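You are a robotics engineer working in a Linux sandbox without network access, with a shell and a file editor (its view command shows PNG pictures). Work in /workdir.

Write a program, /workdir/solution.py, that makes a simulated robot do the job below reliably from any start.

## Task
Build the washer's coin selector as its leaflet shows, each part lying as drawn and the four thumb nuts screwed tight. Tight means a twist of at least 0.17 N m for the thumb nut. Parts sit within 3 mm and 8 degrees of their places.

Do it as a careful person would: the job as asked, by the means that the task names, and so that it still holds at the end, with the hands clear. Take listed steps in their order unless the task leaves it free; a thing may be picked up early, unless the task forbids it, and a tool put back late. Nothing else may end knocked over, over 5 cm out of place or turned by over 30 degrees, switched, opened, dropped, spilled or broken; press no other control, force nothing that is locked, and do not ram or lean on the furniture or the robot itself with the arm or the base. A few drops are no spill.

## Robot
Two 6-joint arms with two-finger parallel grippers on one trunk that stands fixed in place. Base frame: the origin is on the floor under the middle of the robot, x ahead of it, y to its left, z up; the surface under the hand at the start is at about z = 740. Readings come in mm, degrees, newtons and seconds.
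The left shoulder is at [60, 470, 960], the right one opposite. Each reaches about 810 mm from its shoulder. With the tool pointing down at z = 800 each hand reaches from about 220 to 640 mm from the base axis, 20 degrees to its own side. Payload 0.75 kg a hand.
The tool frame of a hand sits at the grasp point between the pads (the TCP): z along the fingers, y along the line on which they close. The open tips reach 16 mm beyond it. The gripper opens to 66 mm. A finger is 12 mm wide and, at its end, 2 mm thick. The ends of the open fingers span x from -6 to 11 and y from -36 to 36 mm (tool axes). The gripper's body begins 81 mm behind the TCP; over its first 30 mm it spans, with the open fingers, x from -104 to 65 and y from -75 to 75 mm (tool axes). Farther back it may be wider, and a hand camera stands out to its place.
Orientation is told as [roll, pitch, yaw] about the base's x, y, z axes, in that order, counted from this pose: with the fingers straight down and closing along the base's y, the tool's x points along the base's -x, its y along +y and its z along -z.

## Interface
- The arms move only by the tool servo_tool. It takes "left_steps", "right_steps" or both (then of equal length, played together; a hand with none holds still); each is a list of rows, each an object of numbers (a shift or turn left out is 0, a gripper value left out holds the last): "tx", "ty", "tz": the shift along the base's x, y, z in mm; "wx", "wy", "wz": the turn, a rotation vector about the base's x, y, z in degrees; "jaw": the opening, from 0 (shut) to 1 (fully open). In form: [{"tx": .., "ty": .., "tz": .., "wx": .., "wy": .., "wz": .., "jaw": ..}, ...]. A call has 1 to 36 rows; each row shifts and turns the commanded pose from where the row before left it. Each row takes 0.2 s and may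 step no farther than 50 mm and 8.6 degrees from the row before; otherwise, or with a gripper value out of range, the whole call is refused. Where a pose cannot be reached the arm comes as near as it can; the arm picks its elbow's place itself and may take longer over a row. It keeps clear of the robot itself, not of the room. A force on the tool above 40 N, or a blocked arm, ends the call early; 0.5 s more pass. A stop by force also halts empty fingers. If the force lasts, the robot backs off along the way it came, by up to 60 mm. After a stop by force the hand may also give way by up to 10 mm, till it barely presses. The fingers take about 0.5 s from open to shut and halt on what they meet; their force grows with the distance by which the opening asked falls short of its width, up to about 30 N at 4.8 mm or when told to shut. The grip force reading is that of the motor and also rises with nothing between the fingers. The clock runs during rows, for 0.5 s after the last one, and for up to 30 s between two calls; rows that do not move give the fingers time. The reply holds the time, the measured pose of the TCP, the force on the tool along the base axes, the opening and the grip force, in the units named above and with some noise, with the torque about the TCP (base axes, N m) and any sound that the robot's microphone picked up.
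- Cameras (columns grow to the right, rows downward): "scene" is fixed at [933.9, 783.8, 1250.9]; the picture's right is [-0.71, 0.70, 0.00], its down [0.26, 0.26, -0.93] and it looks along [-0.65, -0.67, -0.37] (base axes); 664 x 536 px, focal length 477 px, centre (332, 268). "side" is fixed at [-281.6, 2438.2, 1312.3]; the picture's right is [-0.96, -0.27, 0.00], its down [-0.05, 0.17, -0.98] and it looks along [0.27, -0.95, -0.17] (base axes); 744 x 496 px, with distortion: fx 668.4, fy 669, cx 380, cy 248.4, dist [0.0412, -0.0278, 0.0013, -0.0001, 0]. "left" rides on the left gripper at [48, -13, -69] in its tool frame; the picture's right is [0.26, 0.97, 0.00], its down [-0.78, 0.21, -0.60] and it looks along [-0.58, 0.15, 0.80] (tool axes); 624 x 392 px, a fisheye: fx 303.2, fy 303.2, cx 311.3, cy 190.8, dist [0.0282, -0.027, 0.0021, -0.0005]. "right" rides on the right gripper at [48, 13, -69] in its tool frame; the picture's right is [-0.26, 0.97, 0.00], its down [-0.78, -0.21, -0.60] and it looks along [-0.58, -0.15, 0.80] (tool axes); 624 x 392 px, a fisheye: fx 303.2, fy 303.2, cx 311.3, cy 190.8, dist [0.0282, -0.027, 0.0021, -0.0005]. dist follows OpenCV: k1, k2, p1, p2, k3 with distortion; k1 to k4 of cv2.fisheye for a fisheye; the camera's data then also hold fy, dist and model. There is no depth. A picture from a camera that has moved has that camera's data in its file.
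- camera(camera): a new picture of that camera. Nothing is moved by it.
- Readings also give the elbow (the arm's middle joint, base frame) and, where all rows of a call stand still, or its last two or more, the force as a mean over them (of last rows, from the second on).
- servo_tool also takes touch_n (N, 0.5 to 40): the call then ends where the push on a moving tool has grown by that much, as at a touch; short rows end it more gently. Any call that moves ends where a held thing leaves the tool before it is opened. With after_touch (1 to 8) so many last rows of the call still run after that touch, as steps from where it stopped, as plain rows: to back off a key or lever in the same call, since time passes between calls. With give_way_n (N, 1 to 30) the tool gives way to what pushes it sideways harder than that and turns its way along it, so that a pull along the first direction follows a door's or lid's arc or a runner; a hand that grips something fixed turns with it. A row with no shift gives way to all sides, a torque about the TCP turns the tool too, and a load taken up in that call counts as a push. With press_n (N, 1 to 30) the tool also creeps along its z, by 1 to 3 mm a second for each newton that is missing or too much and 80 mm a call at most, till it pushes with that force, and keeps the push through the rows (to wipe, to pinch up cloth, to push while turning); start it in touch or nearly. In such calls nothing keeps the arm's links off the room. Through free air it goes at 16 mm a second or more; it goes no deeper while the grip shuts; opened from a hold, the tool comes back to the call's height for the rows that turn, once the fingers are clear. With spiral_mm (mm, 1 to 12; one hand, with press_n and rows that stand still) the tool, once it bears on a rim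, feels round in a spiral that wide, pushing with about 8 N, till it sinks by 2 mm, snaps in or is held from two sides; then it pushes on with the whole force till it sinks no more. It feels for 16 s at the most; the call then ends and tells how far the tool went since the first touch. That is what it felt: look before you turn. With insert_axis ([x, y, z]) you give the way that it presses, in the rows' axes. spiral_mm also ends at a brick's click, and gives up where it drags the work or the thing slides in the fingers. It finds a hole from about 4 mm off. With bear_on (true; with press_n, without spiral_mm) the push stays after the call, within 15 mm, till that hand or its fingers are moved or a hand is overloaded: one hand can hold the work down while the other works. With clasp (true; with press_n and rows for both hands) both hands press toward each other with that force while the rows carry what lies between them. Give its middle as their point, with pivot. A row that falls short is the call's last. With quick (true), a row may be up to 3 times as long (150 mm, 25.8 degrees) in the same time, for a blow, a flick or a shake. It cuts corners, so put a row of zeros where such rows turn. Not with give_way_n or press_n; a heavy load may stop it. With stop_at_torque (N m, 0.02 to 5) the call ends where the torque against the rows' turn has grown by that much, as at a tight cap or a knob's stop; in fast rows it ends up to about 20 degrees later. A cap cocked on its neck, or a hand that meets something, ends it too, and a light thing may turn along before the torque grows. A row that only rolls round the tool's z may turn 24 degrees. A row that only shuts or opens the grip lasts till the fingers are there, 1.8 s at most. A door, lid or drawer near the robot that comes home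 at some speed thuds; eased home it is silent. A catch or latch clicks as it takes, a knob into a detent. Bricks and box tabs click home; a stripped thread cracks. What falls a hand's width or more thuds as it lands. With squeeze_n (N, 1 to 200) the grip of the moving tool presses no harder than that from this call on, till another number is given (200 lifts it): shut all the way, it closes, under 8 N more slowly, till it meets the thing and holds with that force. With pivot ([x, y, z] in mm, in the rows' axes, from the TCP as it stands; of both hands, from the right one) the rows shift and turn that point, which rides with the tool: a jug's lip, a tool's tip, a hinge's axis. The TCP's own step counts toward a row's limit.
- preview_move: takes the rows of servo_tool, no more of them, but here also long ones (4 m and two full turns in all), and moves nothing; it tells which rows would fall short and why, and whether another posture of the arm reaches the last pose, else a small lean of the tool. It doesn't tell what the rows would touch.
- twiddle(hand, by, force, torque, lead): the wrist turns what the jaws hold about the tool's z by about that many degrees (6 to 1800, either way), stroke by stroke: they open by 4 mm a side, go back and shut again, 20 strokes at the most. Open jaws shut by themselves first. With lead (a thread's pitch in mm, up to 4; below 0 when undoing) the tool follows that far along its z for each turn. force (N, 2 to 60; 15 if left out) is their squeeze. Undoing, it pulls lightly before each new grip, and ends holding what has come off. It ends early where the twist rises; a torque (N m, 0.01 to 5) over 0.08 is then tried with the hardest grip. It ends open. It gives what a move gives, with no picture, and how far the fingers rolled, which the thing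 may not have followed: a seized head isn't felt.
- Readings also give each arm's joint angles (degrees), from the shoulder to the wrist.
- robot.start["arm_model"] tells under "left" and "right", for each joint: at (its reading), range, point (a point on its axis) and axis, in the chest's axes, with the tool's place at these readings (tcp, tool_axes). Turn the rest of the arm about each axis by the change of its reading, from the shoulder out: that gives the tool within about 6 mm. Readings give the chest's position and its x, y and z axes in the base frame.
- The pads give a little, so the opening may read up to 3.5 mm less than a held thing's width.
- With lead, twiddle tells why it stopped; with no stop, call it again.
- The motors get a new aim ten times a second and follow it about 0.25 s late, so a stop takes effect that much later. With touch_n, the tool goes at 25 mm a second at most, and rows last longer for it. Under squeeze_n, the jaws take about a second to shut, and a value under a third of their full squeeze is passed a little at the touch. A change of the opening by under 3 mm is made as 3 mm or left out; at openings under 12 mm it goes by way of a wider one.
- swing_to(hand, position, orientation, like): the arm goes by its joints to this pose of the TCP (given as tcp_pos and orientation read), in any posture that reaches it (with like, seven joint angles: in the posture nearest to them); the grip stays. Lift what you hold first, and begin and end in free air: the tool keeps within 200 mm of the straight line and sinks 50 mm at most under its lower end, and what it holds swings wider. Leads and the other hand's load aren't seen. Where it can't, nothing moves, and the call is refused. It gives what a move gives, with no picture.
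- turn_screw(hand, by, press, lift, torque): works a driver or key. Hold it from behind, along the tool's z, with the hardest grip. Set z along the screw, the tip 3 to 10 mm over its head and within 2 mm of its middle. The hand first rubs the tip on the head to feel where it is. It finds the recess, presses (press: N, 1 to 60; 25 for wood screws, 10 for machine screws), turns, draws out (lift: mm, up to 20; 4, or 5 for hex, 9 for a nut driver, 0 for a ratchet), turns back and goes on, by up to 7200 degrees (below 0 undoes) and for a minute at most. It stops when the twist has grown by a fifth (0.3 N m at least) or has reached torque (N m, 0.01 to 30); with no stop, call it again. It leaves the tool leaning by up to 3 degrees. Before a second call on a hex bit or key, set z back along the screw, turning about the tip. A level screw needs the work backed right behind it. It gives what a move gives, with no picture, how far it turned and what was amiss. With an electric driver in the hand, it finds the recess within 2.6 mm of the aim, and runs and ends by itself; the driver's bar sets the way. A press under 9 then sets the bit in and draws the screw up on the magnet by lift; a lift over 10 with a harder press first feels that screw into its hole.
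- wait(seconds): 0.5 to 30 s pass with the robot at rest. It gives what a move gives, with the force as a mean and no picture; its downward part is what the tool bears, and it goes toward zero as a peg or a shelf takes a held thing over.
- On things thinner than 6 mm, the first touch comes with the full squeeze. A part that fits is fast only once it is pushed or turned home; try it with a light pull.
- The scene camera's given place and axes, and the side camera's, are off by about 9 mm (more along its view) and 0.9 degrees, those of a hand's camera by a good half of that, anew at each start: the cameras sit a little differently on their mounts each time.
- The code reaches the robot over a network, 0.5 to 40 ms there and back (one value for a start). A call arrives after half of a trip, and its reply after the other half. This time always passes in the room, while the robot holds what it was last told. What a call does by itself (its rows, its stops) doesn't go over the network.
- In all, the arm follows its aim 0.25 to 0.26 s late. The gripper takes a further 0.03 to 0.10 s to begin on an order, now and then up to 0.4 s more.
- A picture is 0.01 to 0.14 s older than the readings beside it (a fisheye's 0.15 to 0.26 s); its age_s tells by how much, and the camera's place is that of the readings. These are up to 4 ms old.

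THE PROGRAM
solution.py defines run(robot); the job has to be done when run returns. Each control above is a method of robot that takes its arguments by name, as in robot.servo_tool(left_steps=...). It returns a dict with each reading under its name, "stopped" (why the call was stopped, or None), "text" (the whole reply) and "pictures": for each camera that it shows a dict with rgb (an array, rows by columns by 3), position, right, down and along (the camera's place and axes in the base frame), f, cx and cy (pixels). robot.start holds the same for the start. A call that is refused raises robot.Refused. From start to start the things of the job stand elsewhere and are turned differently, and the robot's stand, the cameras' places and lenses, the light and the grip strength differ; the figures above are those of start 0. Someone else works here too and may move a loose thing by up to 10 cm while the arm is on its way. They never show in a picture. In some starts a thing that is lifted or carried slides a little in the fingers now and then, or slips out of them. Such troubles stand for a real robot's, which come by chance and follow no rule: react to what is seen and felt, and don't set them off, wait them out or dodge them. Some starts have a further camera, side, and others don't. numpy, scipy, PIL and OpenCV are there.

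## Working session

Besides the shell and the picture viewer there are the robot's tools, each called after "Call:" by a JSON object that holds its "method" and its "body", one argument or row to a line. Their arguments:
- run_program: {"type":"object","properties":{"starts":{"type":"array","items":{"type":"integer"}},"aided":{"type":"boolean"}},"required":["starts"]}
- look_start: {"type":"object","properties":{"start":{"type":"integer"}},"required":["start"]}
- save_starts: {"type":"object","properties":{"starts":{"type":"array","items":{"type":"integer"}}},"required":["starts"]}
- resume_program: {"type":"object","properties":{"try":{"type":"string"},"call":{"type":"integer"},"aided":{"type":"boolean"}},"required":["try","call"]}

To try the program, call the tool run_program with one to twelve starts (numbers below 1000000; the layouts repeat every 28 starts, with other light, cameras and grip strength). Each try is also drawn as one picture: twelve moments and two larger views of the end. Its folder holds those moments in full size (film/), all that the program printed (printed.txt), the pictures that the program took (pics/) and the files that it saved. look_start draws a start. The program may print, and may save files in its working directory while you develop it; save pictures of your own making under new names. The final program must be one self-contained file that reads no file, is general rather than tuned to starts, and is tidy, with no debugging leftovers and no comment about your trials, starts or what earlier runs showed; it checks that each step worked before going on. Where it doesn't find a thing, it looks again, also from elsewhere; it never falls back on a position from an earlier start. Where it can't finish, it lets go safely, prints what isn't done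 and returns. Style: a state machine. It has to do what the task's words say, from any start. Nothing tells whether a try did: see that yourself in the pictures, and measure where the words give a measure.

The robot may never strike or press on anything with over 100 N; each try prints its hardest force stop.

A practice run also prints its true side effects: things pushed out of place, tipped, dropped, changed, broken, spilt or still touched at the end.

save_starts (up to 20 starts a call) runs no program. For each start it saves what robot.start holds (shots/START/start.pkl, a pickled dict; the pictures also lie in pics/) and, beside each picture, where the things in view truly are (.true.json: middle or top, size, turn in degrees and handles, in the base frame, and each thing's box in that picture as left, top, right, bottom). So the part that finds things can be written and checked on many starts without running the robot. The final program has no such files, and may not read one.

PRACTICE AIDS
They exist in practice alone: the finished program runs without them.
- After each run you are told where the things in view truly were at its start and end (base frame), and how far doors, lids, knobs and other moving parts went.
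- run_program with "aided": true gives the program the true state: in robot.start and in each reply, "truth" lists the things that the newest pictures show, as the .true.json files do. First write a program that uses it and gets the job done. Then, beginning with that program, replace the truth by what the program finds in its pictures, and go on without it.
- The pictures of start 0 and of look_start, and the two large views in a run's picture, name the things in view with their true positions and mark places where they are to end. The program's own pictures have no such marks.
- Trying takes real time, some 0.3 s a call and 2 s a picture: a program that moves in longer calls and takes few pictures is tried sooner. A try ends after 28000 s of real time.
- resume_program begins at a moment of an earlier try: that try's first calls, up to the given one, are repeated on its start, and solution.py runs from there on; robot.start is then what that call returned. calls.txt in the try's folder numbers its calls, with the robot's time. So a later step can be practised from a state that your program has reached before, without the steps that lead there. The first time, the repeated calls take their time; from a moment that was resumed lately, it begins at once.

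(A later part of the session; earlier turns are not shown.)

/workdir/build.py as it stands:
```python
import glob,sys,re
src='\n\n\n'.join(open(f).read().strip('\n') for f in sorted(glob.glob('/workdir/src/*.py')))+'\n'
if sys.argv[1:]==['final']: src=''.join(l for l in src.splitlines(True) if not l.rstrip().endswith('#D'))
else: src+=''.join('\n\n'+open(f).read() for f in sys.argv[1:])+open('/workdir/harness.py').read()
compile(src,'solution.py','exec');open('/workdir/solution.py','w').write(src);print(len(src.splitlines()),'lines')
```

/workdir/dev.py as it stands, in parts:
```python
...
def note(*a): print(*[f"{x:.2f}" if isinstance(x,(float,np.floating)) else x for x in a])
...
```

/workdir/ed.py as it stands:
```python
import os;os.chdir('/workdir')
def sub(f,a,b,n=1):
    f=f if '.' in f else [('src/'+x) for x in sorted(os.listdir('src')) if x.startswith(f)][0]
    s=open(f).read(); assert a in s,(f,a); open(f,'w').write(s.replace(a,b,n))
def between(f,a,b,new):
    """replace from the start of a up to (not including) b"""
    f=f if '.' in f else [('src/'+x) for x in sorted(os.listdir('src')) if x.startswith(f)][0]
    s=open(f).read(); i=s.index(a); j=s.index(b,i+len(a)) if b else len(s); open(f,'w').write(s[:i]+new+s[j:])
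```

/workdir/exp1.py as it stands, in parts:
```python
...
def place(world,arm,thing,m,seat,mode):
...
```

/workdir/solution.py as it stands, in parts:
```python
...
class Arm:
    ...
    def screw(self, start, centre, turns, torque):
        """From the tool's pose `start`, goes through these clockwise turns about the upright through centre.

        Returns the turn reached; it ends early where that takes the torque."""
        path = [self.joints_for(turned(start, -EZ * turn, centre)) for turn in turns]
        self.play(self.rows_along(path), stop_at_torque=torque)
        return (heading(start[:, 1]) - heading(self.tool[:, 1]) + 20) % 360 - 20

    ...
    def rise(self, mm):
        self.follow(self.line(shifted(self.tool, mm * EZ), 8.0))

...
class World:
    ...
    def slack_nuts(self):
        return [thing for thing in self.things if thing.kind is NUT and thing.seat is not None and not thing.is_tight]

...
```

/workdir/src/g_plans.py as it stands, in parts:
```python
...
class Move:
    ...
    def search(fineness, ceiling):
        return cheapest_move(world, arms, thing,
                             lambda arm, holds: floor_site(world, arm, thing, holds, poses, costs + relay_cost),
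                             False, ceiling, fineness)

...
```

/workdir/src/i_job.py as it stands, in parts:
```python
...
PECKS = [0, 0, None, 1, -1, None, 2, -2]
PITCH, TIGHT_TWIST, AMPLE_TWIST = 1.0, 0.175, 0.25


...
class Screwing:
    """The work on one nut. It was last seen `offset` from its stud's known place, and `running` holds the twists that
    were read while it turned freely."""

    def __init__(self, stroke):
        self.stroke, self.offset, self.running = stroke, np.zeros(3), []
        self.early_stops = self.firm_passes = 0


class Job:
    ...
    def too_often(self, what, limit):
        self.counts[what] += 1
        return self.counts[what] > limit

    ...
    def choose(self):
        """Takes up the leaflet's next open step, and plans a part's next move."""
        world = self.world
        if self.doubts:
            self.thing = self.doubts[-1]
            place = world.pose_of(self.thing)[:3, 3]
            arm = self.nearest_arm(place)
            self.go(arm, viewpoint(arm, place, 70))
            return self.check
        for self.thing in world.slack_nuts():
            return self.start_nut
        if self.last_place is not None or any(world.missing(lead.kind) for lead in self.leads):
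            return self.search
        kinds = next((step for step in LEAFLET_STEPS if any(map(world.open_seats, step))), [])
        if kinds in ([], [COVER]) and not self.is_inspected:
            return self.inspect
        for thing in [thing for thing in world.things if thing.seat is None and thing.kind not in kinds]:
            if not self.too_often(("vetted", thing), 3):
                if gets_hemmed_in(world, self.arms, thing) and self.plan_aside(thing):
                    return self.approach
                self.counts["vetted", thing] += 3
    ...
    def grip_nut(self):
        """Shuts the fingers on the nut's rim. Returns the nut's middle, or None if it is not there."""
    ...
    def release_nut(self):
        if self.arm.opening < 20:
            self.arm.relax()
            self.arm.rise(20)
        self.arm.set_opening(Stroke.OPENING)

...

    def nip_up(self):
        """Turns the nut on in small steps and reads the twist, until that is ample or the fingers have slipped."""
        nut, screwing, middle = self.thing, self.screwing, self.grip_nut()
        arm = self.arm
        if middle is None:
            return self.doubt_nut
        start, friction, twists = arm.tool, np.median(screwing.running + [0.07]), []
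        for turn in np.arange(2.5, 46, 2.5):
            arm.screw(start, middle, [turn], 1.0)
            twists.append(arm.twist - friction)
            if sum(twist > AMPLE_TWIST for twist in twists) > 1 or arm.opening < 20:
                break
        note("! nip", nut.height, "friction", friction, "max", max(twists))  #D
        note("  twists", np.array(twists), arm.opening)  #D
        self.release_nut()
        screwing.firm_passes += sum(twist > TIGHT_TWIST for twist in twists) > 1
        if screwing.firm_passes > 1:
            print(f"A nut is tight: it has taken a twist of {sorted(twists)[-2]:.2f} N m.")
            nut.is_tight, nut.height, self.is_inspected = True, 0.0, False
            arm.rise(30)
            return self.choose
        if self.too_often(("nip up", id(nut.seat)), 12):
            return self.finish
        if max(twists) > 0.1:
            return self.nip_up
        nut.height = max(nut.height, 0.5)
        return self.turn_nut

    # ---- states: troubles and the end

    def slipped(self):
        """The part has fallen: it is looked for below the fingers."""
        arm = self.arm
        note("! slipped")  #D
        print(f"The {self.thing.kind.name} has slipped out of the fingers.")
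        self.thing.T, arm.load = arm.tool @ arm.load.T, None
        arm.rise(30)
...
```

Call:
{"method": "run_program", "body": {
  "starts": [118,129]
}}

```text
start 118: the program ran to its end; ended at 2710 s after 1682 calls; force stops 0; side effects: none; picture: runs/040_start118/film.png
truly, at the start (base frame, mm): long coin ramp middle [524.0, -256.0, 758.0], turned -101.0 degrees; short coin ramp middle [592.0, -445.0, 758.0], turned 151.0 degrees; parting wedge middle [345.0, -128.0, 758.0], turned 90.0 degrees; brake magnet middle [366.0, -78.0, 758.0], turned 166.0 degrees; gauge roller middle [620.0, -383.0, 758.0], turned 23.0 degrees; bounce anvil middle [439.0, -396.0, 758.0], turned -125.0 degrees; coin cradle middle [621.0, -162.0, 758.0], turned 160.0 degrees; return lever middle [351.0, -301.0, 758.0], turned -53.0 degrees; counting switch middle [522.0, -129.0, 758.0], turned -29.0 degrees; selector cover middle [590.0, 275.0, 776.0], turned -90.0 degrees; cover spacer middle [380.0, 136.0, 759.0], turned -117.0 degrees; cover spacer middle [565.0, 120.0, 759.0], turned 66.0 degrees; cover spacer middle [410.0, 308.0, 759.0], turned 35.0 degrees; cover spacer middle [388.0, 440.0, 759.0], turned 0.0 degrees; thumb nut middle [421.0, -20.0, 757.0], turned 124.0 degrees; thumb nut middle [642.0, 67.0, 757.0], turned 167.0 degrees
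truly, at the end (base frame, mm): long coin ramp middle [564.0, 33.0, 768.0], turned -105.0 degrees; short coin ramp middle [523.0, -37.0, 768.0], turned -72.0 degrees; parting wedge middle [488.0, 1.0, 768.0], turned -90.0 degrees; brake magnet middle [588.0, -6.0, 768.0], turned 135.0 degrees; gauge roller middle [565.0, -34.0, 768.0], turned -166.0 degrees; bounce anvil middle [546.0, -82.0, 768.0], turned -91.0 degrees; coin cradle middle [522.0, 23.0, 768.0], turned -92.0 degrees; return lever middle [529.0, 87.0, 768.0], turned -91.0 degrees; counting switch middle [490.0, -45.0, 768.0], turned -90.0 degrees; selector cover middle [534.0, 1.0, 788.0], turned -91.0 degrees; cover spacer middle [587.0, -84.0, 769.0], turned -101.0 degrees; cover spacer middle [590.0, 83.0, 769.0], turned 126.0 degrees; cover spacer middle [483.0, 84.0, 769.0], turned -128.0 degrees; cover spacer middle [481.0, -82.0, 769.0], turned 169.0 degrees; thumb nut middle [587.0, -83.0, 787.0], turned 99.0 degrees; thumb nut middle [481.0, -82.0, 787.0], turned -106.0 degrees
A nut is tight: it has taken a twist of 0.32 N m.
A nut is tight: it has taken a twist of 0.30 N m.
A nut is tight: it has taken a twist of 0.31 N m.
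A nut is tight: it has taken a twist of 0.29 N m.
The coin selector is built.

start 129: the program ran to its end; ended at 2317 s after 1365 calls; force stops 0; side effects: none; picture: runs/040_start129/film.png
truly, at the start (base frame, mm): long coin ramp middle [385.0, -156.0, 758.0], turned 28.0 degrees; short coin ramp middle [328.0, -242.0, 758.0], turned -171.0 degrees; parting wedge middle [327.0, 114.0, 758.0], turned 114.0 degrees; brake magnet middle [633.0, 28.0, 747.0], turned 89.0 degrees; gauge roller middle [490.0, -346.0, 758.0], turned 91.0 degrees; bounce anvil middle [414.0, -261.0, 758.0], turned 151.0 degrees; coin cradle middle [344.0, 4.0, 758.0], turned 163.0 degrees; return lever middle [353.0, -299.0, 758.0], turned -179.0 degrees; counting switch middle [642.0, -169.0, 749.0], turned -91.0 degrees; selector cover middle [540.0, 325.0, 776.0], turned -90.0 degrees; cover spacer middle [286.0, 141.0, 759.0], turned 141.0 degrees; cover spacer middle [326.0, 65.0, 759.0], turned 178.0 degrees; cover spacer middle [387.0, 328.0, 759.0], turned 64.0 degrees; cover spacer middle [426.0, 513.0, 746.0], turned 1.0 degrees; thumb nut middle [348.0, -98.0, 757.0], turned -15.0 degrees; thumb nut middle [372.0, 163.0, 757.0], turned -52.0 degrees
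truly, at the end (base frame, mm): long coin ramp middle [507.0, 86.0, 768.0], turned -103.0 degrees; short coin ramp middle [469.0, 14.0, 768.0], turned -71.0 degrees; parting wedge middle [433.0, 51.0, 768.0], turned -89.0 degrees; brake magnet middle [533.0, 48.0, 768.0], turned -176.0 degrees; gauge roller middle [510.0, 19.0, 768.0], turned 18.0 degrees; bounce anvil middle [494.0, -29.0, 768.0], turned -89.0 degrees; coin cradle middle [465.0, 75.0, 768.0], turned -88.0 degrees; return lever middle [469.0, 139.0, 768.0], turned -88.0 degrees; counting switch middle [436.0, 5.0, 768.0], turned -88.0 degrees; selector cover middle [479.0, 53.0, 788.0], turned 91.0 degrees; cover spacer middle [429.0, -32.0, 769.0], turned -125.0 degrees; cover spacer middle [535.0, -29.0, 769.0], turned 104.0 degrees; cover spacer middle [424.0, 134.0, 769.0], turned -3.0 degrees; cover spacer middle [530.0, 137.0, 769.0], turned -156.0 degrees; thumb nut middle [535.0, -29.0, 787.0], turned -69.0 degrees; thumb nut middle [530.0, 137.0, 787.0], turned 72.0 degrees
A move was stopped: it found no way there; nothing moved
A nut is tight: it has taken a twist of 0.34 N m.
A nut is tight: it has taken a twist of 0.20 N m.
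A nut is tight: it has taken a twist of 0.27 N m.
A nut is tight: it has taken a twist of 0.26 N m.
The coin selector is built.
```

View /workdir/runs/040_start129/film.png

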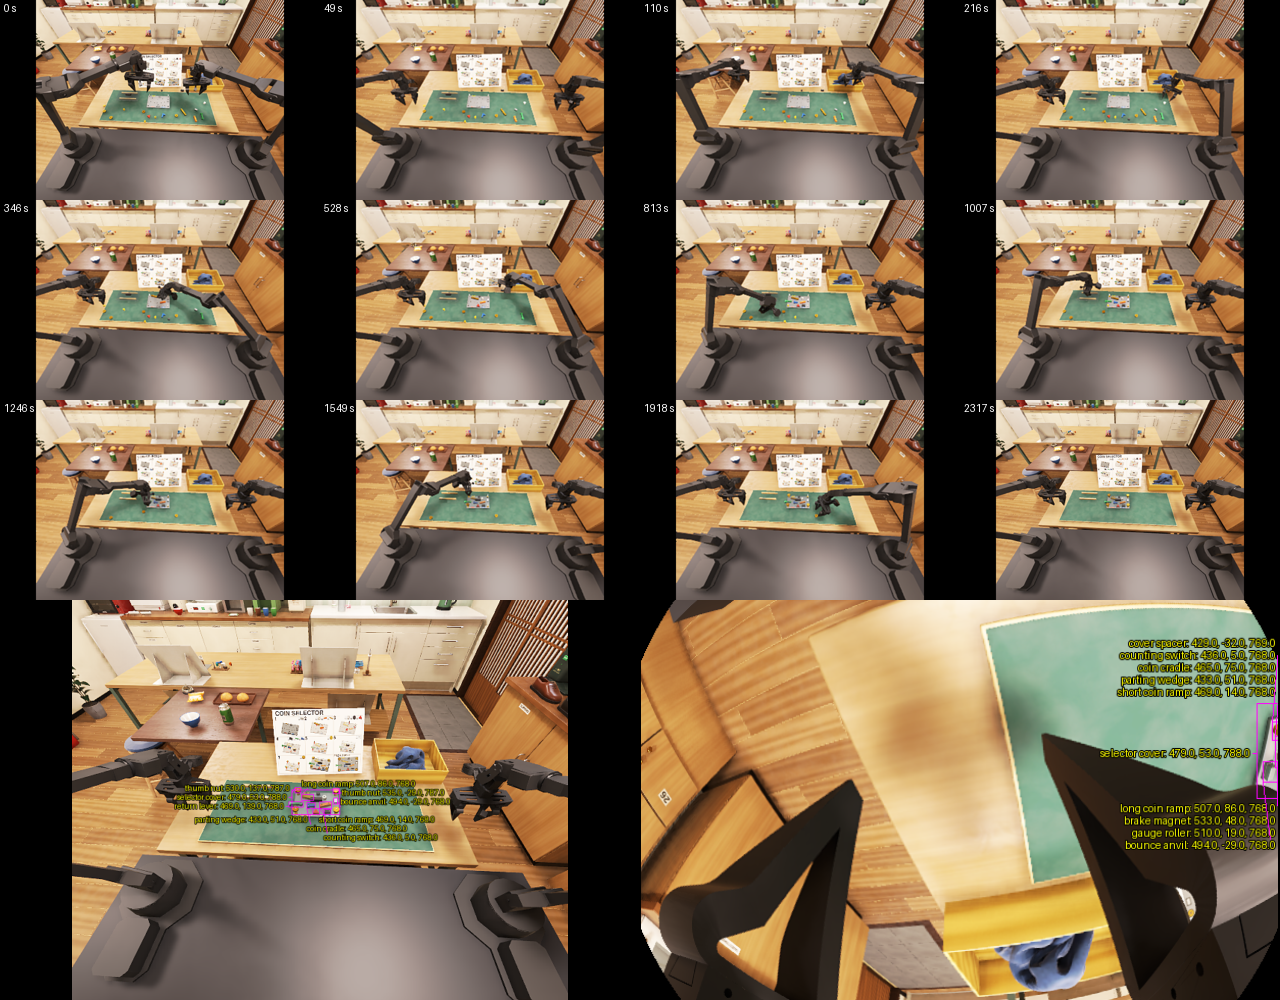

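```bash
cd /workdir; ls runs/040_start129 runs/040_start129/film; grep -n -i "refus\|no way" runs/040_start129/calls.txt | head; head -5 runs/040_start129/calls.txt
```

```text
runs/040_start129:
calls.txt
film
film.png
pics
printed.txt
solution.py

runs/040_start129/film:
00_0s.png
01_49s.png
02_110s.png
03_216s.png
04_346s.png
05_528s.png
06_813s.png
07_1007s.png
08_1246s.png
09_1549s.png
10_1918s.png
11_2317s.png
1 0.8 s swing_to
2 3.9 s servo_tool
3 4.6 s swing_to
4 6.9 s servo_tool
5 7.4 s camera
```

```bash
cd /workdir && python3 - <<'E'
import glob,re,numpy as np
for f in sorted(glob.glob('runs/03[67]_*/notes.txt')):
    out=[];cur=[]
    L=open(f).read().splitlines()
    for i,l in enumerate(L):
        if '! stroke' in l:
            if cur: out.append(cur)
            cur=[' '.join(l.split('stroke')[1].split()[:3])]
        if 'twists' in l:
            m=re.search(r'\[(.*?)\]',l)
            if m:
                v=sorted(map(float,m.group(1).split()))
                if len(v)>1 and v[-1]>0.1: cur.append(v[-2])
    out.append(cur);print(f.split('/')[1],out)
E
```

```text
036_start28 [['left 288 0.17'], ['right 176 12.07'], ['right 288 0.15'], ['left 112 35.11']]
036_start29 [['right 288 0.34'], ['left 288 0.33'], ['left 112 35.20'], ['right 288 0.31']]
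036_start31 [['left 288 0.21'], ['right 176 12.06'], ['left 112 34.77'], ['right 288 0.30']]
036_start32 [['left 288 0.29'], ['left 288 0.27'], ['left 176 11.79'], ['left 80 29.94']]
036_start33 [['left 288 0.09'], ['left 176 12.00'], ['right 288 0.10'], ['right 112 35.07']]
036_start34 [['left 96 30.07'], ['right 80 29.77'], ['right 288 0.32'], ['left 288 0.30']]
036_start35 [['left 160 11.99'], ['left 288 0.04'], ['right 112 35.02'], ['right 288 0.07']]
036_start36 [['left 288 0.24'], ['left 288 0.25'], ['right 288 0.29'], ['right 96 29.70']]
036_start37 [['left 288 0.09'], ['left 160 12.02'], ['right 288 0.07'], ['right 112 35.11']]
036_start38 [['left 288 0.07'], ['right 288 0.07'], ['right 160 11.96'], ['left 112 34.92']]
036_start53 [['left 128 29.94'], ['right 288 0.12'], ['left 288 0.14'], ['right 144 34.96']]
036_start54 [['left 288 0.06'], ['right 288 0.06'], ['left 288 0.04'], ['right 112 34.97']]
037_start30 [['left 288 0.22'], ['left 168 11.84'], ['right 288 0.23'], ['right 112 35.06']]
037_start39 [['left 288 0.13'], ['left 288 0.13'], ['right 288 0.13'], ['right 112 35.00']]
037_start41 [['left 288 0.25'], ['left 176 11.83'], ['right 288 0.26'], ['right 96 30.04']]
037_start42 [['left 288 0.09'], ['right 288 0.08'], ['right 288 0.08'], ['right 288 0.09'], ['left 96 29.99']]
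037_start43 [['left 288 0.14'], ['right 288 0.15'], ['left 112 29.87'], ['right 288 0.13'], ['right 288 0.13']]
037_start44 [['left 288 0.12'], ['left 288 0.12'], ['right 288 0.12'], ['right 112 34.96']]
037_start47 [['right 288 0.17'], ['right 288 0.16'], ['right 288 0.17'], ['right 96 29.96']]
037_start49 [['right 288 0.07'], ['left 288 0.08'], ['right 288 0.08'], ['left 80 24.06']]
037_start50 [['right 288 0.24'], ['right 288 0.24'], ['right 288 0.24'], ['right 128 30.25']]
037_start59 [['right 176 12.04'], ['left 96 29.75'], ['left 288 0.27'], ['left 288 0.28'], ['right 288 0.40']]
037_start63 [['left 160 12.02'], ['right 288 0.09'], ['left 288 0.12'], ['right 112 35.03'], ['right 112 35.04']]
037_start65 [['left 288 0.16'], ['left 160 11.92'], ['right 288 0.15'], ['right 104 35.06']]
```

```bash
cd /workdir; grep -h -A1 "! nip" runs/037_start*/notes.txt | head -60
```

```text
[772] ! nip -0.08 friction 0.07 max 0.29
[772]   twists [0.07 0.02 0.04 0.01 0.06 0.16 0.17 0.21 0.24 0.26 0.29] 23.70
--
[788] ! nip -0.08 friction 0.07 max 0.27
[788]   twists [ 0.13  0.09  0.08 -0.02  0.   -0.05  0.11  0.14  0.27  0.26] 23.50
--
[938] ! nip -0.09 friction -0.01 max 0.27
[938]   twists [0.24 0.16 0.2  0.16 0.18 0.07 0.09 0.26 0.27] 23.20
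--
[946] ! nip -0.09 friction -0.01 max 0.32
[946]   twists [0.27 0.32] 23.70
--
[1080] ! nip -0.11 friction 0.04 max 0.34
[1080]   twists [0.05 0.03 0.18 0.24 0.19 0.33 0.34] 23.50
--
[1094] ! nip -0.11 friction 0.04 max 0.36
[1094]   twists [0.13 0.08 0.05 0.11 0.19 0.24 0.31 0.36] 23.50
--
[1300] ! nip -0.04 friction -0.04 max 0.34
[1300]   twists [0.32 0.18 0.34] 23.70
--
[1317] ! nip -0.04 friction -0.04 max 0.45
[1317]   twists [0.18 0.37 0.18 0.17 0.1  0.   0.25 0.17 0.18 0.21 0.45] 23.50
--
[745] ! nip -0.05 friction 0.03 max 0.31
[745]   twists [ 0.07  0.08 -0.03  0.08  0.22  0.31  0.28] 23.60
--
[759] ! nip -0.05 friction 0.03 max 0.35
[759]   twists [0.25 0.04 0.07 0.02 0.12 0.19 0.35 0.32] 23.60
--
[875] ! nip -0.05 friction 0.05 max 0.34
[875]   twists [ 0.17  0.14  0.06  0.07 -0.01  0.12  0.16  0.17  0.28  0.21  0.34] 23.60
--
[892] ! nip -0.05 friction 0.05 max 0.31
[892]   twists [0.3  0.17 0.16 0.13 0.12 0.05 0.08 0.13 0.19 0.23 0.31] 23.60
--
[1003] ! nip -0.03 friction 0.07 max 0.30
[1003]   twists [0.15 0.21 0.26 0.3 ] 23.60
--
[1014] ! nip -0.03 friction 0.07 max 0.31
[1014]   twists [0.08 0.19 0.24 0.29 0.31] 23.60
--
[1244] ! nip 0.01 friction -0.08 max 0.37
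[1244]   twists [0.34 0.37] 23.80
--
[1261] ! nip 0.01 friction -0.08 max 0.33
[1261]   twists [0.3  0.33] 23.80
--
[839] ! nip -0.05 friction 0.06 max 0.27
[839]   twists [ 0.2   0.15  0.27  0.17  0.19  0.17 -0.02  0.02  0.21  0.26] 23.20
--
[847] ! nip -0.05 friction 0.06 max 0.34
[847]   twists [0.32 0.34] 23.60
--
[997] ! nip -0.09 friction 0.04 max 0.31
[997]   twists [0.31 0.31] 23.60
--
[1005] ! nip -0.09 friction 0.04 max 0.35
[1005]   twists [0.32 0.35] 23.60
--
```

```bash
cd /workdir && python3 - <<'E'
import glob,re,numpy as np
allp=[]
for f in sorted(glob.glob('runs/03[67]_*/notes.txt')):
    out=[];cur=None
    L=open(f).read().splitlines()
    for i,l in enumerate(L):
        if '! stroke' in l:
            cur=[l.split('stroke')[1].split()[0][0]+l.split()[-1].split('.')[0]];out.append(cur)
        if '! nip' in l: fr=float(l.split('friction')[1].split()[0])
        if 'twists' in l:
            m=re.search(r'twists \[(.*?)\]',l)
            if m:
                v=sorted(map(float,m.group(1).split()))
                if len(v)>1 and v[-1]>0.1: cur.append(f'{v[-2]:.2f}/{v[-1]:.2f}({fr:+.2f},{len(v)})')
    print(f.split('/')[1][4:],' | '.join(' '.join(c) for c in out))
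E
grep -h "A nut" runs/039_*/printed.txt | awk '{print $11}' | sort | tr '\n' ' '
```

```text
start28 l0 0.28/0.31(+0.05,6) 0.31/0.34(+0.05,7) | r12 0.28/0.30(+0.02,9) 0.35/0.37(+0.02,11) | r0 0.27/0.31(+0.07,2) 0.36/0.37(+0.07,3) | l35 0.33/0.43(-0.05,2) 0.35/0.45(-0.05,2)
start29 r0 0.27/0.28(+0.03,10) 0.28/0.30(+0.03,2) | l0 0.27/0.36(+0.04,12) 0.26/0.35(+0.04,2) | l35 0.21/0.35(+0.03,18) 0.23/0.31(+0.03,18) | r0 0.28/0.31(+0.03,4) 0.33/0.35(+0.03,3)
start31 l0 0.30/0.36(-0.00,2) 0.31/0.35(-0.00,2) | r12 0.38/0.43(+0.00,7) 0.27/0.42(+0.00,7) | l34 0.28/0.31(-0.02,2) 0.27/0.30(-0.02,11) | r0 0.33/0.41(+0.07,4) 0.30/0.35(+0.07,4)
start32 l0 0.32/0.37(+0.05,3) 0.27/0.33(+0.05,3) | l0 0.31/0.32(+0.04,6) 0.32/0.35(+0.04,7) | l11 0.26/0.31(+0.05,5) 0.34/0.35(+0.05,6) | l29 0.27/0.34(-0.11,2) 0.33/0.36(-0.11,2)
start33 l0 0.27/0.30(+0.07,7) 0.25/0.31(+0.07,9) | l12 0.33/0.36(+0.02,2) 0.30/0.41(+0.02,2) | r0 0.31/0.32(+0.05,10) 0.31/0.35(+0.05,11) | r35 0.30/0.33(-0.03,7) 0.25/0.27(-0.03,7)
start34 l30 0.36/0.38(-0.02,4) 0.26/0.27(-0.02,3) | r29 0.28/0.32(-0.06,8) 0.26/0.30(-0.06,7) | r0 0.27/0.29(+0.04,7) 0.24/0.28(+0.04,18) | l0 0.26/0.27(+0.04,4) 0.27/0.31(+0.04,2)
start35 l11 0.27/0.30(+0.03,11) 0.24/0.31(+0.03,18) | l0 0.27/0.36(+0.02,3) 0.25/0.33(+0.02,4) | r35 0.26/0.27(+0.00,13) 0.25/0.29(+0.00,12) | r0 0.30/0.31(+0.05,4) 0.26/0.32(+0.05,5)
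start36 l0 0.25/0.28(+0.08,4) 0.27/0.33(+0.08,6) | l0 0.23/0.26(+0.07,18) 0.27/0.29(+0.07,10) | r0 0.27/0.31(+0.03,11) 0.28/0.29(+0.03,10) | r29 0.28/0.31(-0.06,2) 0.30/0.30(-0.06,2)
start37 l0 0.29/0.33(+0.06,7) 0.33/0.37(+0.06,8) | l12 0.33/0.44(-0.00,8) 0.27/0.29(-0.00,7) | r0 0.26/0.28(+0.05,8) 0.25/0.33(+0.05,9) | r35 0.29/0.33(-0.04,6) 0.35/0.40(-0.04,8)
start38 l0 0.26/0.29(+0.00,5) 0.26/0.33(+0.00,6) | r0 0.27/0.34(+0.07,13) 0.30/0.30(+0.07,2) | r11 0.34/0.34(+0.00,10) 0.28/0.30(+0.00,9) | l34 0.29/0.32(-0.02,3) 0.29/0.38(-0.02,3)
start53 l29 0.32/0.39(-0.03,3) 0.31/0.41(-0.03,3) | r0 0.32/0.37(+0.07,6) 0.25/0.29(+0.07,7) | l0 0.26/0.35(+0.02,9) 0.28/0.29(+0.02,2) | r34 0.25/0.40(-0.03,2) 0.31/0.34(-0.03,2)
start54 l0 0.27/0.36(-0.03,3) 0.29/0.39(-0.03,4) | r0 0.26/0.28(+0.05,12) 0.27/0.33(+0.05,2) | l0 0.31/0.31(+0.03,4) 0.30/0.35(+0.03,4) | r34 0.24/0.24(-0.02,18) 0.26/0.29(-0.02,7)
start30 l0 0.26/0.29(+0.07,11) 0.26/0.27(+0.07,10) | l11 0.26/0.27(-0.01,9) 0.27/0.32(-0.01,2) | r0 0.33/0.34(+0.04,7) 0.31/0.36(+0.04,8) | r35 0.32/0.34(-0.04,3) 0.37/0.45(-0.04,11)
start39 l0 0.28/0.31(+0.03,7) 0.32/0.35(+0.03,8) | l0 0.28/0.34(+0.05,11) 0.30/0.31(+0.05,11) | r0 0.26/0.30(+0.07,4) 0.29/0.31(+0.07,5) | r35 0.34/0.37(-0.08,2) 0.30/0.33(-0.08,2)
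start41 l0 0.26/0.27(+0.06,10) 0.32/0.34(+0.06,2) | l11 0.31/0.31(+0.04,2) 0.32/0.35(+0.04,2) | r0 0.30/0.31(+0.07,14) 0.25/0.31(+0.07,3) | r30 0.28/0.28(-0.13,2) 0.34/0.35(-0.13,2)
start42 l0 0.26/0.29(+0.04,12) 0.26/0.27(+0.04,13) | r0 | r0 0.27/0.27(+0.06,18) 0.26/0.27(+0.06,8) | r0 0.27/0.29(+0.02,4) 0.35/0.36(+0.02,4) | l29 0.29/0.37(-0.08,3) 0.37/0.40(-0.08,3)
start43 l0 0.37/0.43(-0.00,2) 0.40/0.41(-0.00,2) | r0 0.28/0.30(+0.05,7) 0.33/0.38(+0.05,9) | l29 0.28/0.31(-0.04,3) 0.25/0.27(-0.04,4) | r0 0.33/0.33(+0.06,7) | r0 0.29/0.31(+0.07,7) 0.29/0.36(+0.07,7)
start44 l0 0.32/0.39(+0.04,2) 0.37/0.40(+0.04,2) | l0 0.28/0.31(+0.04,2) 0.28/0.29(+0.04,2) | r0 0.27/0.29(+0.05,6) 0.28/0.34(+0.05,7) | r34 0.31/0.35(-0.04,2) 0.34/0.49(-0.04,2)
start47 r0 0.28/0.35(-0.03,5) 0.28/0.31(-0.03,5) | r0 0.30/0.35(-0.01,2) 0.28/0.29(-0.01,2) | r0 0.29/0.41(+0.03,5) 0.29/0.36(+0.03,5) | r29 0.31/0.34(-0.01,2) 0.37/0.48(-0.01,4)
start49 r0 0.37/0.38(-0.01,5) 0.27/0.31(-0.01,3) | l0 0.27/0.30(+0.02,3) 0.27/0.35(+0.02,3) | r0 0.27/0.27(+0.03,6) 0.28/0.33(+0.03,7) | l24 0.26/0.31(-0.06,9) 0.32/0.35(-0.06,10)
start50 r0 0.25/0.38(+0.05,9) 0.42/0.43(+0.05,10) | r0 0.25/0.33(-0.00,8) 0.29/0.36(-0.00,9) | r0 0.29/0.31(+0.05,4) 0.29/0.34(+0.05,6) | r30 0.19/0.23(-0.01,18) 0.30/0.30(-0.01,3)
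start59 r12 0.25/0.34(+0.01,4) 0.26/0.33(+0.01,4) | l29 0.26/0.28(-0.05,2) 0.27/0.49(-0.05,9) | l0 | l0 0.32/0.33(+0.00,4) 0.31/0.34(+0.00,2) | r0 0.31/0.36(+0.03,8) 0.32/0.36(+0.03,9)
start63 l12 0.27/0.36(+0.03,2) 0.34/0.38(+0.03,3) | r0 0.27/0.33(+0.04,8) 0.30/0.37(+0.04,9) | l0 0.30/0.30(+0.06,3) 0.28/0.32(+0.06,4) | r35 | r35 0.24/0.27(+0.07,18) 0.21/0.26(+0.07,18)
start65 l0 0.28/0.30(+0.05,5) 0.28/0.32(+0.05,6) | l11 0.31/0.34(+0.03,2) 0.33/0.34(+0.03,2) | r0 0.26/0.29(+0.00,4) 0.30/0.30(+0.00,5) | r35 0.32/0.35(+0.01,6) 0.28/0.40(+0.01,6)
0.25 0.26 0.26 0.26 0.26 0.26 0.26 0.26 0.26 0.26 0.26 0.26 0.27 0.27 0.27 0.27 0.27 0.27 0.28 0.28 0.28 0.29 0.29 0.29 0.29 0.29 0.30 0.30 0.30 0.30 0.30 0.30 0.30 0.32 0.32 0.32 0.33 0.34 0.35 0.48 
```

```bash
cd /workdir && for r in 42 43 59 63; do echo "--- $r"; grep -B7 -A3 "doubt nut" runs/037_start$r/notes.txt | cut -c1-200; done; echo; grep -h "twists" runs/03[67]_*/notes.txt | awk '{print $NF}' | sort -n | uniq -c | head -20
```

```text
--- 42
[834]   nut 0.73 [-6.53 -3.54  0.23] height 3.60
[835]   nutgrip 23.80 25.20 [-0.06  0.37  0.02 -0.38  1.29 -2.14]
[836]   turned 2.80 twist 0.02 open 23.80 [9.7, 6.5, -5.3]
[837] == turn_nut nut right
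[842]   down [ 0.17 -0.05 -0.06  0.62  0.42  1.99] trim [ 0.12  0.04 -0.19  0.    0.02  0.34]
[842]   nut 0.74 [-7.79 -4.45  0.22] height 2.80
[842] == doubt_nut nut right
[842] ! doubt nut 2.80
[843] == choose nut right
[844] == check nut right
[845]   sight 0.49 190 [-0.01  0.1  -1.96 -4.45 -0.85 -0.73]
--- 43
[1402]   nutgrip 23.70 32.60 [-0.11  0.04 -0.25  0.38  0.43 -0.05]
[1409] ! nip -0.04 friction 0.06 max 0.33
[1409]   twists [0.1  0.12 0.03 0.11 0.18 0.33 0.33] 23.40
[1410] == nip_up nut right
[1414]   down [-0.08  0.09 -0.02 -0.14  0.21 -0.06] trim [ 0.08  0.15 -0.52 -0.16  0.47  0.25]
[1414]   nut 0.77 [-5.84 -5.83  0.15] height -0.04
[1414] == doubt_nut nut right
[1414] ! doubt nut -0.04
[1415] == choose nut right
[1416] == check nut right
[1417]   sight 0.60 220 [-0.1   0.03 -1.47 -2.99 -2.34 -0.35]
--- 59
[1169]   nut 0.45 [-4.31  4.93  0.97] height -0.17
[1170]   nutgrip 23.70 32.90 [ 1.5   1.08  0.05 -0.09  0.13 -0.74]
[1171]   turned -0.97 twist 0.05 open 23.30 [-14.3, 15.3, 3.3]
[1172] == nip_up nut left
[1177]   down [-0.2   0.17 -0.03  0.38 -0.16  0.88] trim [-0.16 -0.21  0.31 -0.06 -0.07 -0.2 ]
[1177]   nut 0.55 [-5.65  6.81  0.67] height -0.97
[1177] == doubt_nut nut left
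[1177] ! doubt nut -0.97
[1178] == choose nut left
[1179] == check nut left
[1180]   sight 0.50 217 [-0.03  0.14  0.42 -3.77  3.99 -1.14]
--- 63
[1225]   nut 0.58 [-0.46  0.21 -0.1 ] height 0.71
[1226]   nutgrip 23.50 32.40 [-0.08  0.03  0.01 -0.97 -0.03 -0.13]
[1227]   turned 0.40 twist 0.01 open 23.50 [-11.9, -16.0, 4.7]
[1228] == turn_nut nut right
[1232]   down [-0.34  0.7   0.05 -2.36 -1.6  -4.47] trim [-0.03 -0.29 -0.06  0.14  0.07 -0.01]
[1232]   nut 0.19 [-2.22  0.68 -0.03] height 0.40
[1232] == doubt_nut nut right
[1232] ! doubt nut 0.40
[1233] == choose nut right
[1234] == check nut right
[1235]   sight 0.66 194 [ 0.01 -0.22 -0.17 -0.47  0.45  0.24]

     10 23.20
     27 23.30
     62 23.40
     22 23.50
     32 23.60
     15 23.70
     17 23.80
      7 23.90
      1 24.10
```

```bash
cd /workdir && grep -A45 "stroke right 96 30.04" runs/037_start41/notes.txt | grep -v "down\|==" | cut -c1-170 | head -12; echo ...; awk '/stroke right 96 30.04/{f=1} f' runs/037_start41/notes.txt | grep "turned\|nip\|twists" | cut -c1-150 | tail -14;  awk '/stroke right 112 35.0/{f=1} f' runs/037_start63/notes.txt | grep "turned\|nip\|twists\|stroke" | cut -c1-190 | tail -14
```

```text
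[1183] ! stroke right 96 30.04
[1187]   nut 0.75 [ 0.87  0.53 -0.16] height 6.00
[1190]   nut 0.78 [ 1.36  0.68 -0.14] height 6.00
[1193]   nut 0.75 [ 0.4  -0.84 -0.79] height 6.00
[1196]   nut 0.75 [ 0.72  0.21 -0.11] height 6.00
[1197]   nutgrip 23.20 31.90 [ 0.2  -0.04 -0.14 -0.54 -1.5   0.8 ]
[1198]   turned 5.73 twist -0.06 open 23.20 [-11.4, -15.5, 3.3]
[1203]   nut 0.74 [ 0.82  0.19 -0.22] height 5.73
[1204]   nutgrip 23.60 31.80 [ 0.29 -0.13  0.01 -0.51  0.24 -0.31]
[1205]   turned 5.47 twist -0.15 open 23.60 [-11.1, -13.5, 2.3]
[1210]   nut 0.74 [ 0.97  0.39 -0.04] height 5.47
[1211]   nutgrip 23.90 32.00 [ 0.4  -0.14 -0.08 -0.57  0.95  1.67]
...
[1316]   turned 1.47 twist -0.05 open 23.60 [-10.7, -14.7, 2.1]
[1323]   turned 1.20 twist -0.14 open 23.90 [-11.9, -15.2, 4.3]
[1333]   turned 0.93 twist -0.03 open 23.60 [-11.3, -15.4, 3.0]
[1340]   turned 0.67 twist -0.12 open 23.20 [-12.1, -16.7, 4.7]
[1347]   turned 0.40 twist -0.14 open 23.20 [-12.4, -15.5, 2.3]
[1360]   turned 0.13 twist -0.11 open 23.60 [-12.1, -15.5, 2.6]
[1370]   turned -0.13 twist 0.09 open 23.90 [-12.1, -16.2, 3.9]
[1377]   turned -0.18 twist -0.10 open 23.20 [-13.7, -8.7, -0.4]
[1378] == nip_up nut right
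[1386] ! nip -0.18 friction -0.13 max 0.28
[1386]   twists [0.28 0.28] 23.90
[1387] == nip_up nut right
[1403] ! nip -0.18 friction -0.13 max 0.35
[1403]   twists [0.34 0.35] 23.90
[1196]   turned 1.65 twist 0.04 open 23.50 [-12.2, -16.4, 4.9]
[1203]   turned 1.34 twist -0.04 open 23.80 [-11.5, -15.6, 4.2]
[1210]   turned 1.02 twist -0.01 open 23.50 [-12.3, -16.7, 4.0]
[1217]   turned 0.71 twist -0.05 open 23.20 [-10.7, -16.5, 4.3]
[1227]   turned 0.40 twist 0.01 open 23.50 [-11.9, -16.0, 4.7]
[1237] ! stroke right 112 35.04
[1246]   turned 0.09 twist -0.11 open 23.80 [-9.6, -13.9, 3.6]
[1253]   turned -0.02 twist -0.04 open 23.20 [-8.4, -6.4, -1.3]
[1254] == nip_up nut right
[1284] ! nip -0.02 friction 0.07 max 0.27
[1284]   twists [ 0.07 -0.11  0.12  0.05  0.24  0.18  0.19  0.24  0.27  0.18  0.16  0.14  0.07  0.07 -0.05 -0.06 -0.04  0.  ] 23.50
[1285] == nip_up nut right
[1308] ! nip -0.02 friction 0.07 max 0.26
[1308]   twists [ 0.17  0.09  0.15  0.   -0.03  0.01  0.05  0.18  0.19  0.26  0.21  0.13  0.08  0.   -0.03 -0.03 -0.02 -0.2 ] 23.50
```

```bash
cd /workdir && python3 - <<'E'
from ed import *
sub('i','PITCH, TIGHT_TWIST, AMPLE_TWIST = 1.0, 0.175, 0.25\n','''PITCH, TIGHT_TWIST = 1.0, 0.175
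# The least friction of the wrist that is taken off a twist, and how often a nut is nipped up at the most.
LEAST_FRICTION, MOST_PASSES = 0.06, 10
''')
sub('i','''    """The work on one nut. It was last seen `offset` from its stud's known place, and `running` holds the twists that
    were read while it turned freely."""

    def __init__(self, stroke):
        self.stroke, self.offset, self.running = stroke, np.zeros(3), []
        self.early_stops = self.firm_passes = 0
''','''    """The work on one nut. It was last seen `offset` from its stud's known place. `running` holds the twists that were
    read while it turned freely, and `firm` those that it took when it was nipped up."""

    def __init__(self, stroke):
        self.stroke, self.offset, self.early_stops = stroke, np.zeros(3), 0
        self.running, self.firm = [], []
''')
sub('i','''        for self.thing in world.slack_nuts():
            return self.start_nut
''','''        for self.thing in world.slack_nuts():
            if self.counts["nip up", id(self.thing.seat)] <= MOST_PASSES:
                return self.start_nut
''')
between('i','    def nip_up(self):','    # ---- states: troubles and the end','''    def nip_up(self):
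        """Turns the nut on in small steps until the fingers have slipped over its rim, and reads the twist that it
        took. It is tight once that was enough in two grips."""
        nut, screwing, middle = self.thing, self.screwing, self.grip_nut()
        arm = self.arm
        if middle is None:
            return self.doubt_nut
        start, friction, twists = arm.tool, max(LEAST_FRICTION, np.median(screwing.running or [0])), [0.0]
        for turn in np.arange(2.5, 41, 2.5):
            arm.screw(start, middle, [turn], 1.0)
            twists.append(arm.twist - friction)
            if arm.opening < 20:
                break
        note("! nip", nut.height, "friction", friction, "max", max(twists))  #D
        note("  twists", np.array(twists), arm.opening)  #D
        self.release_nut()
        taken = sorted(twists)[-2]
        screwing.firm += [taken] if taken > TIGHT_TWIST else []
        if len(screwing.firm) > 1:
            print(f"A nut is tight: it has taken twists of {screwing.firm[0]:.2f} and {taken:.2f} N m.")
            nut.is_tight, nut.height, self.is_inspected = True, 0.0, False
        if nut.is_tight or self.too_often(("nip up", id(nut.seat)), MOST_PASSES):
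            arm.rise(30)
            return self.choose
        if max(twists) > 0.1:
            return self.nip_up
        nut.height = max(nut.height, 0.5)
        return self.turn_nut

''')
E
sed -n '/def nip_up/,/def slipped/p' src/i_job.py; python3 mock.py 0.05 5 2>&1 | tail; python3 build.py final; awk 'length>120{print FILENAME": "FNR": "length}' solution.py
```

```text
    def nip_up(self):
        """Turns the nut on in small steps until the fingers have slipped over its rim, and reads the twist that it
        took. It is tight once that was enough in two grips."""
        nut, screwing, middle = self.thing, self.screwing, self.grip_nut()
        arm = self.arm
        if middle is None:
            return self.doubt_nut
        start, friction, twists = arm.tool, max(LEAST_FRICTION, np.median(screwing.running or [0])), [0.0]
        for turn in np.arange(2.5, 41, 2.5):
            arm.screw(start, middle, [turn], 1.0)
            twists.append(arm.twist - friction)
            if arm.opening < 20:
                break
        note("! nip", nut.height, "friction", friction, "max", max(twists))  #D
        note("  twists", np.array(twists), arm.opening)  #D
        self.release_nut()
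        taken = sorted(twists)[-2]
        screwing.firm += [taken] if taken > TIGHT_TWIST else []
        if len(screwing.firm) > 1:
            print(f"A nut is tight: it has taken twists of {screwing.firm[0]:.2f} and {taken:.2f} N m.")
            nut.is_tight, nut.height, self.is_inspected = True, 0.0, False
        if nut.is_tight or self.too_often(("nip up", id(nut.seat)), MOST_PASSES):
            arm.rise(30)
            return self.choose
        if max(twists) > 0.1:
            return self.nip_up
        nut.height = max(nut.height, 0.5)
        return self.turn_nut

    # ---- states: troubles and the end

    def slipped(self):
The roller has slipped out of the fingers.
A nut is tight: it has taken twists of 0.29 and 0.29 N m.
The nut has slipped out of the fingers.
A nut is tight: it has taken twists of 0.29 and 0.29 N m.
A move was stopped: force
A nut is tight: it has taken twists of 0.30 and 0.30 N m.
A nut is tight: it has taken twists of 0.37 and 0.37 N m.
The coin selector is built.
5 892 33 Counter({'choose': 37, 'carry': 31, 'approach': 27, 'line_up': 26, 'grasp': 25, 'insert': 23, 'put_home': 19, 'check': 19, 'nip_up': 8, 'nip': 8, 'slid?': 6, 'set_down': 6, 'peck': 6, 'slipped': 4, 'start_nut': 4, 'stroke': 4, 'turn_nut': 4, 'search': 2, 'inspect': 2, 'find_plate': 1, 'give_up_hold': 1, 'give': 1, 'hindered': 1, 'finish': 1})
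2569 lines
```

```bash
cd /workdir && cp solution.py final_v11.py && cp -r src src_bak11 && python3 - <<'E'
import random,os
random.seed(2026)
lay=list(range(28));random.shuffle(lay)
s=[28*random.randrange(10,35000)+l for l in lay]
assert not set(map(str,s))&set(os.listdir('shots'))
print(s[:12],lay[:12]);print(s[12:24],lay[12:24]);print(s[24:],lay[24:])
E
```

```text
[461816, 638240, 654702, 690874, 942728, 140313, 624922, 164829, 536338, 528028, 839703, 258805] [12, 8, 6, 2, 24, 5, 18, 21, 26, 4, 11, 1]
[567289, 45668, 677118, 667394, 846343, 775053, 166701, 732055, 914947, 213955, 780975, 929452] [9, 0, 22, 14, 15, 13, 17, 23, 19, 7, 27, 20]
[901345, 730900, 963014, 474883] [25, 16, 10, 3]
```

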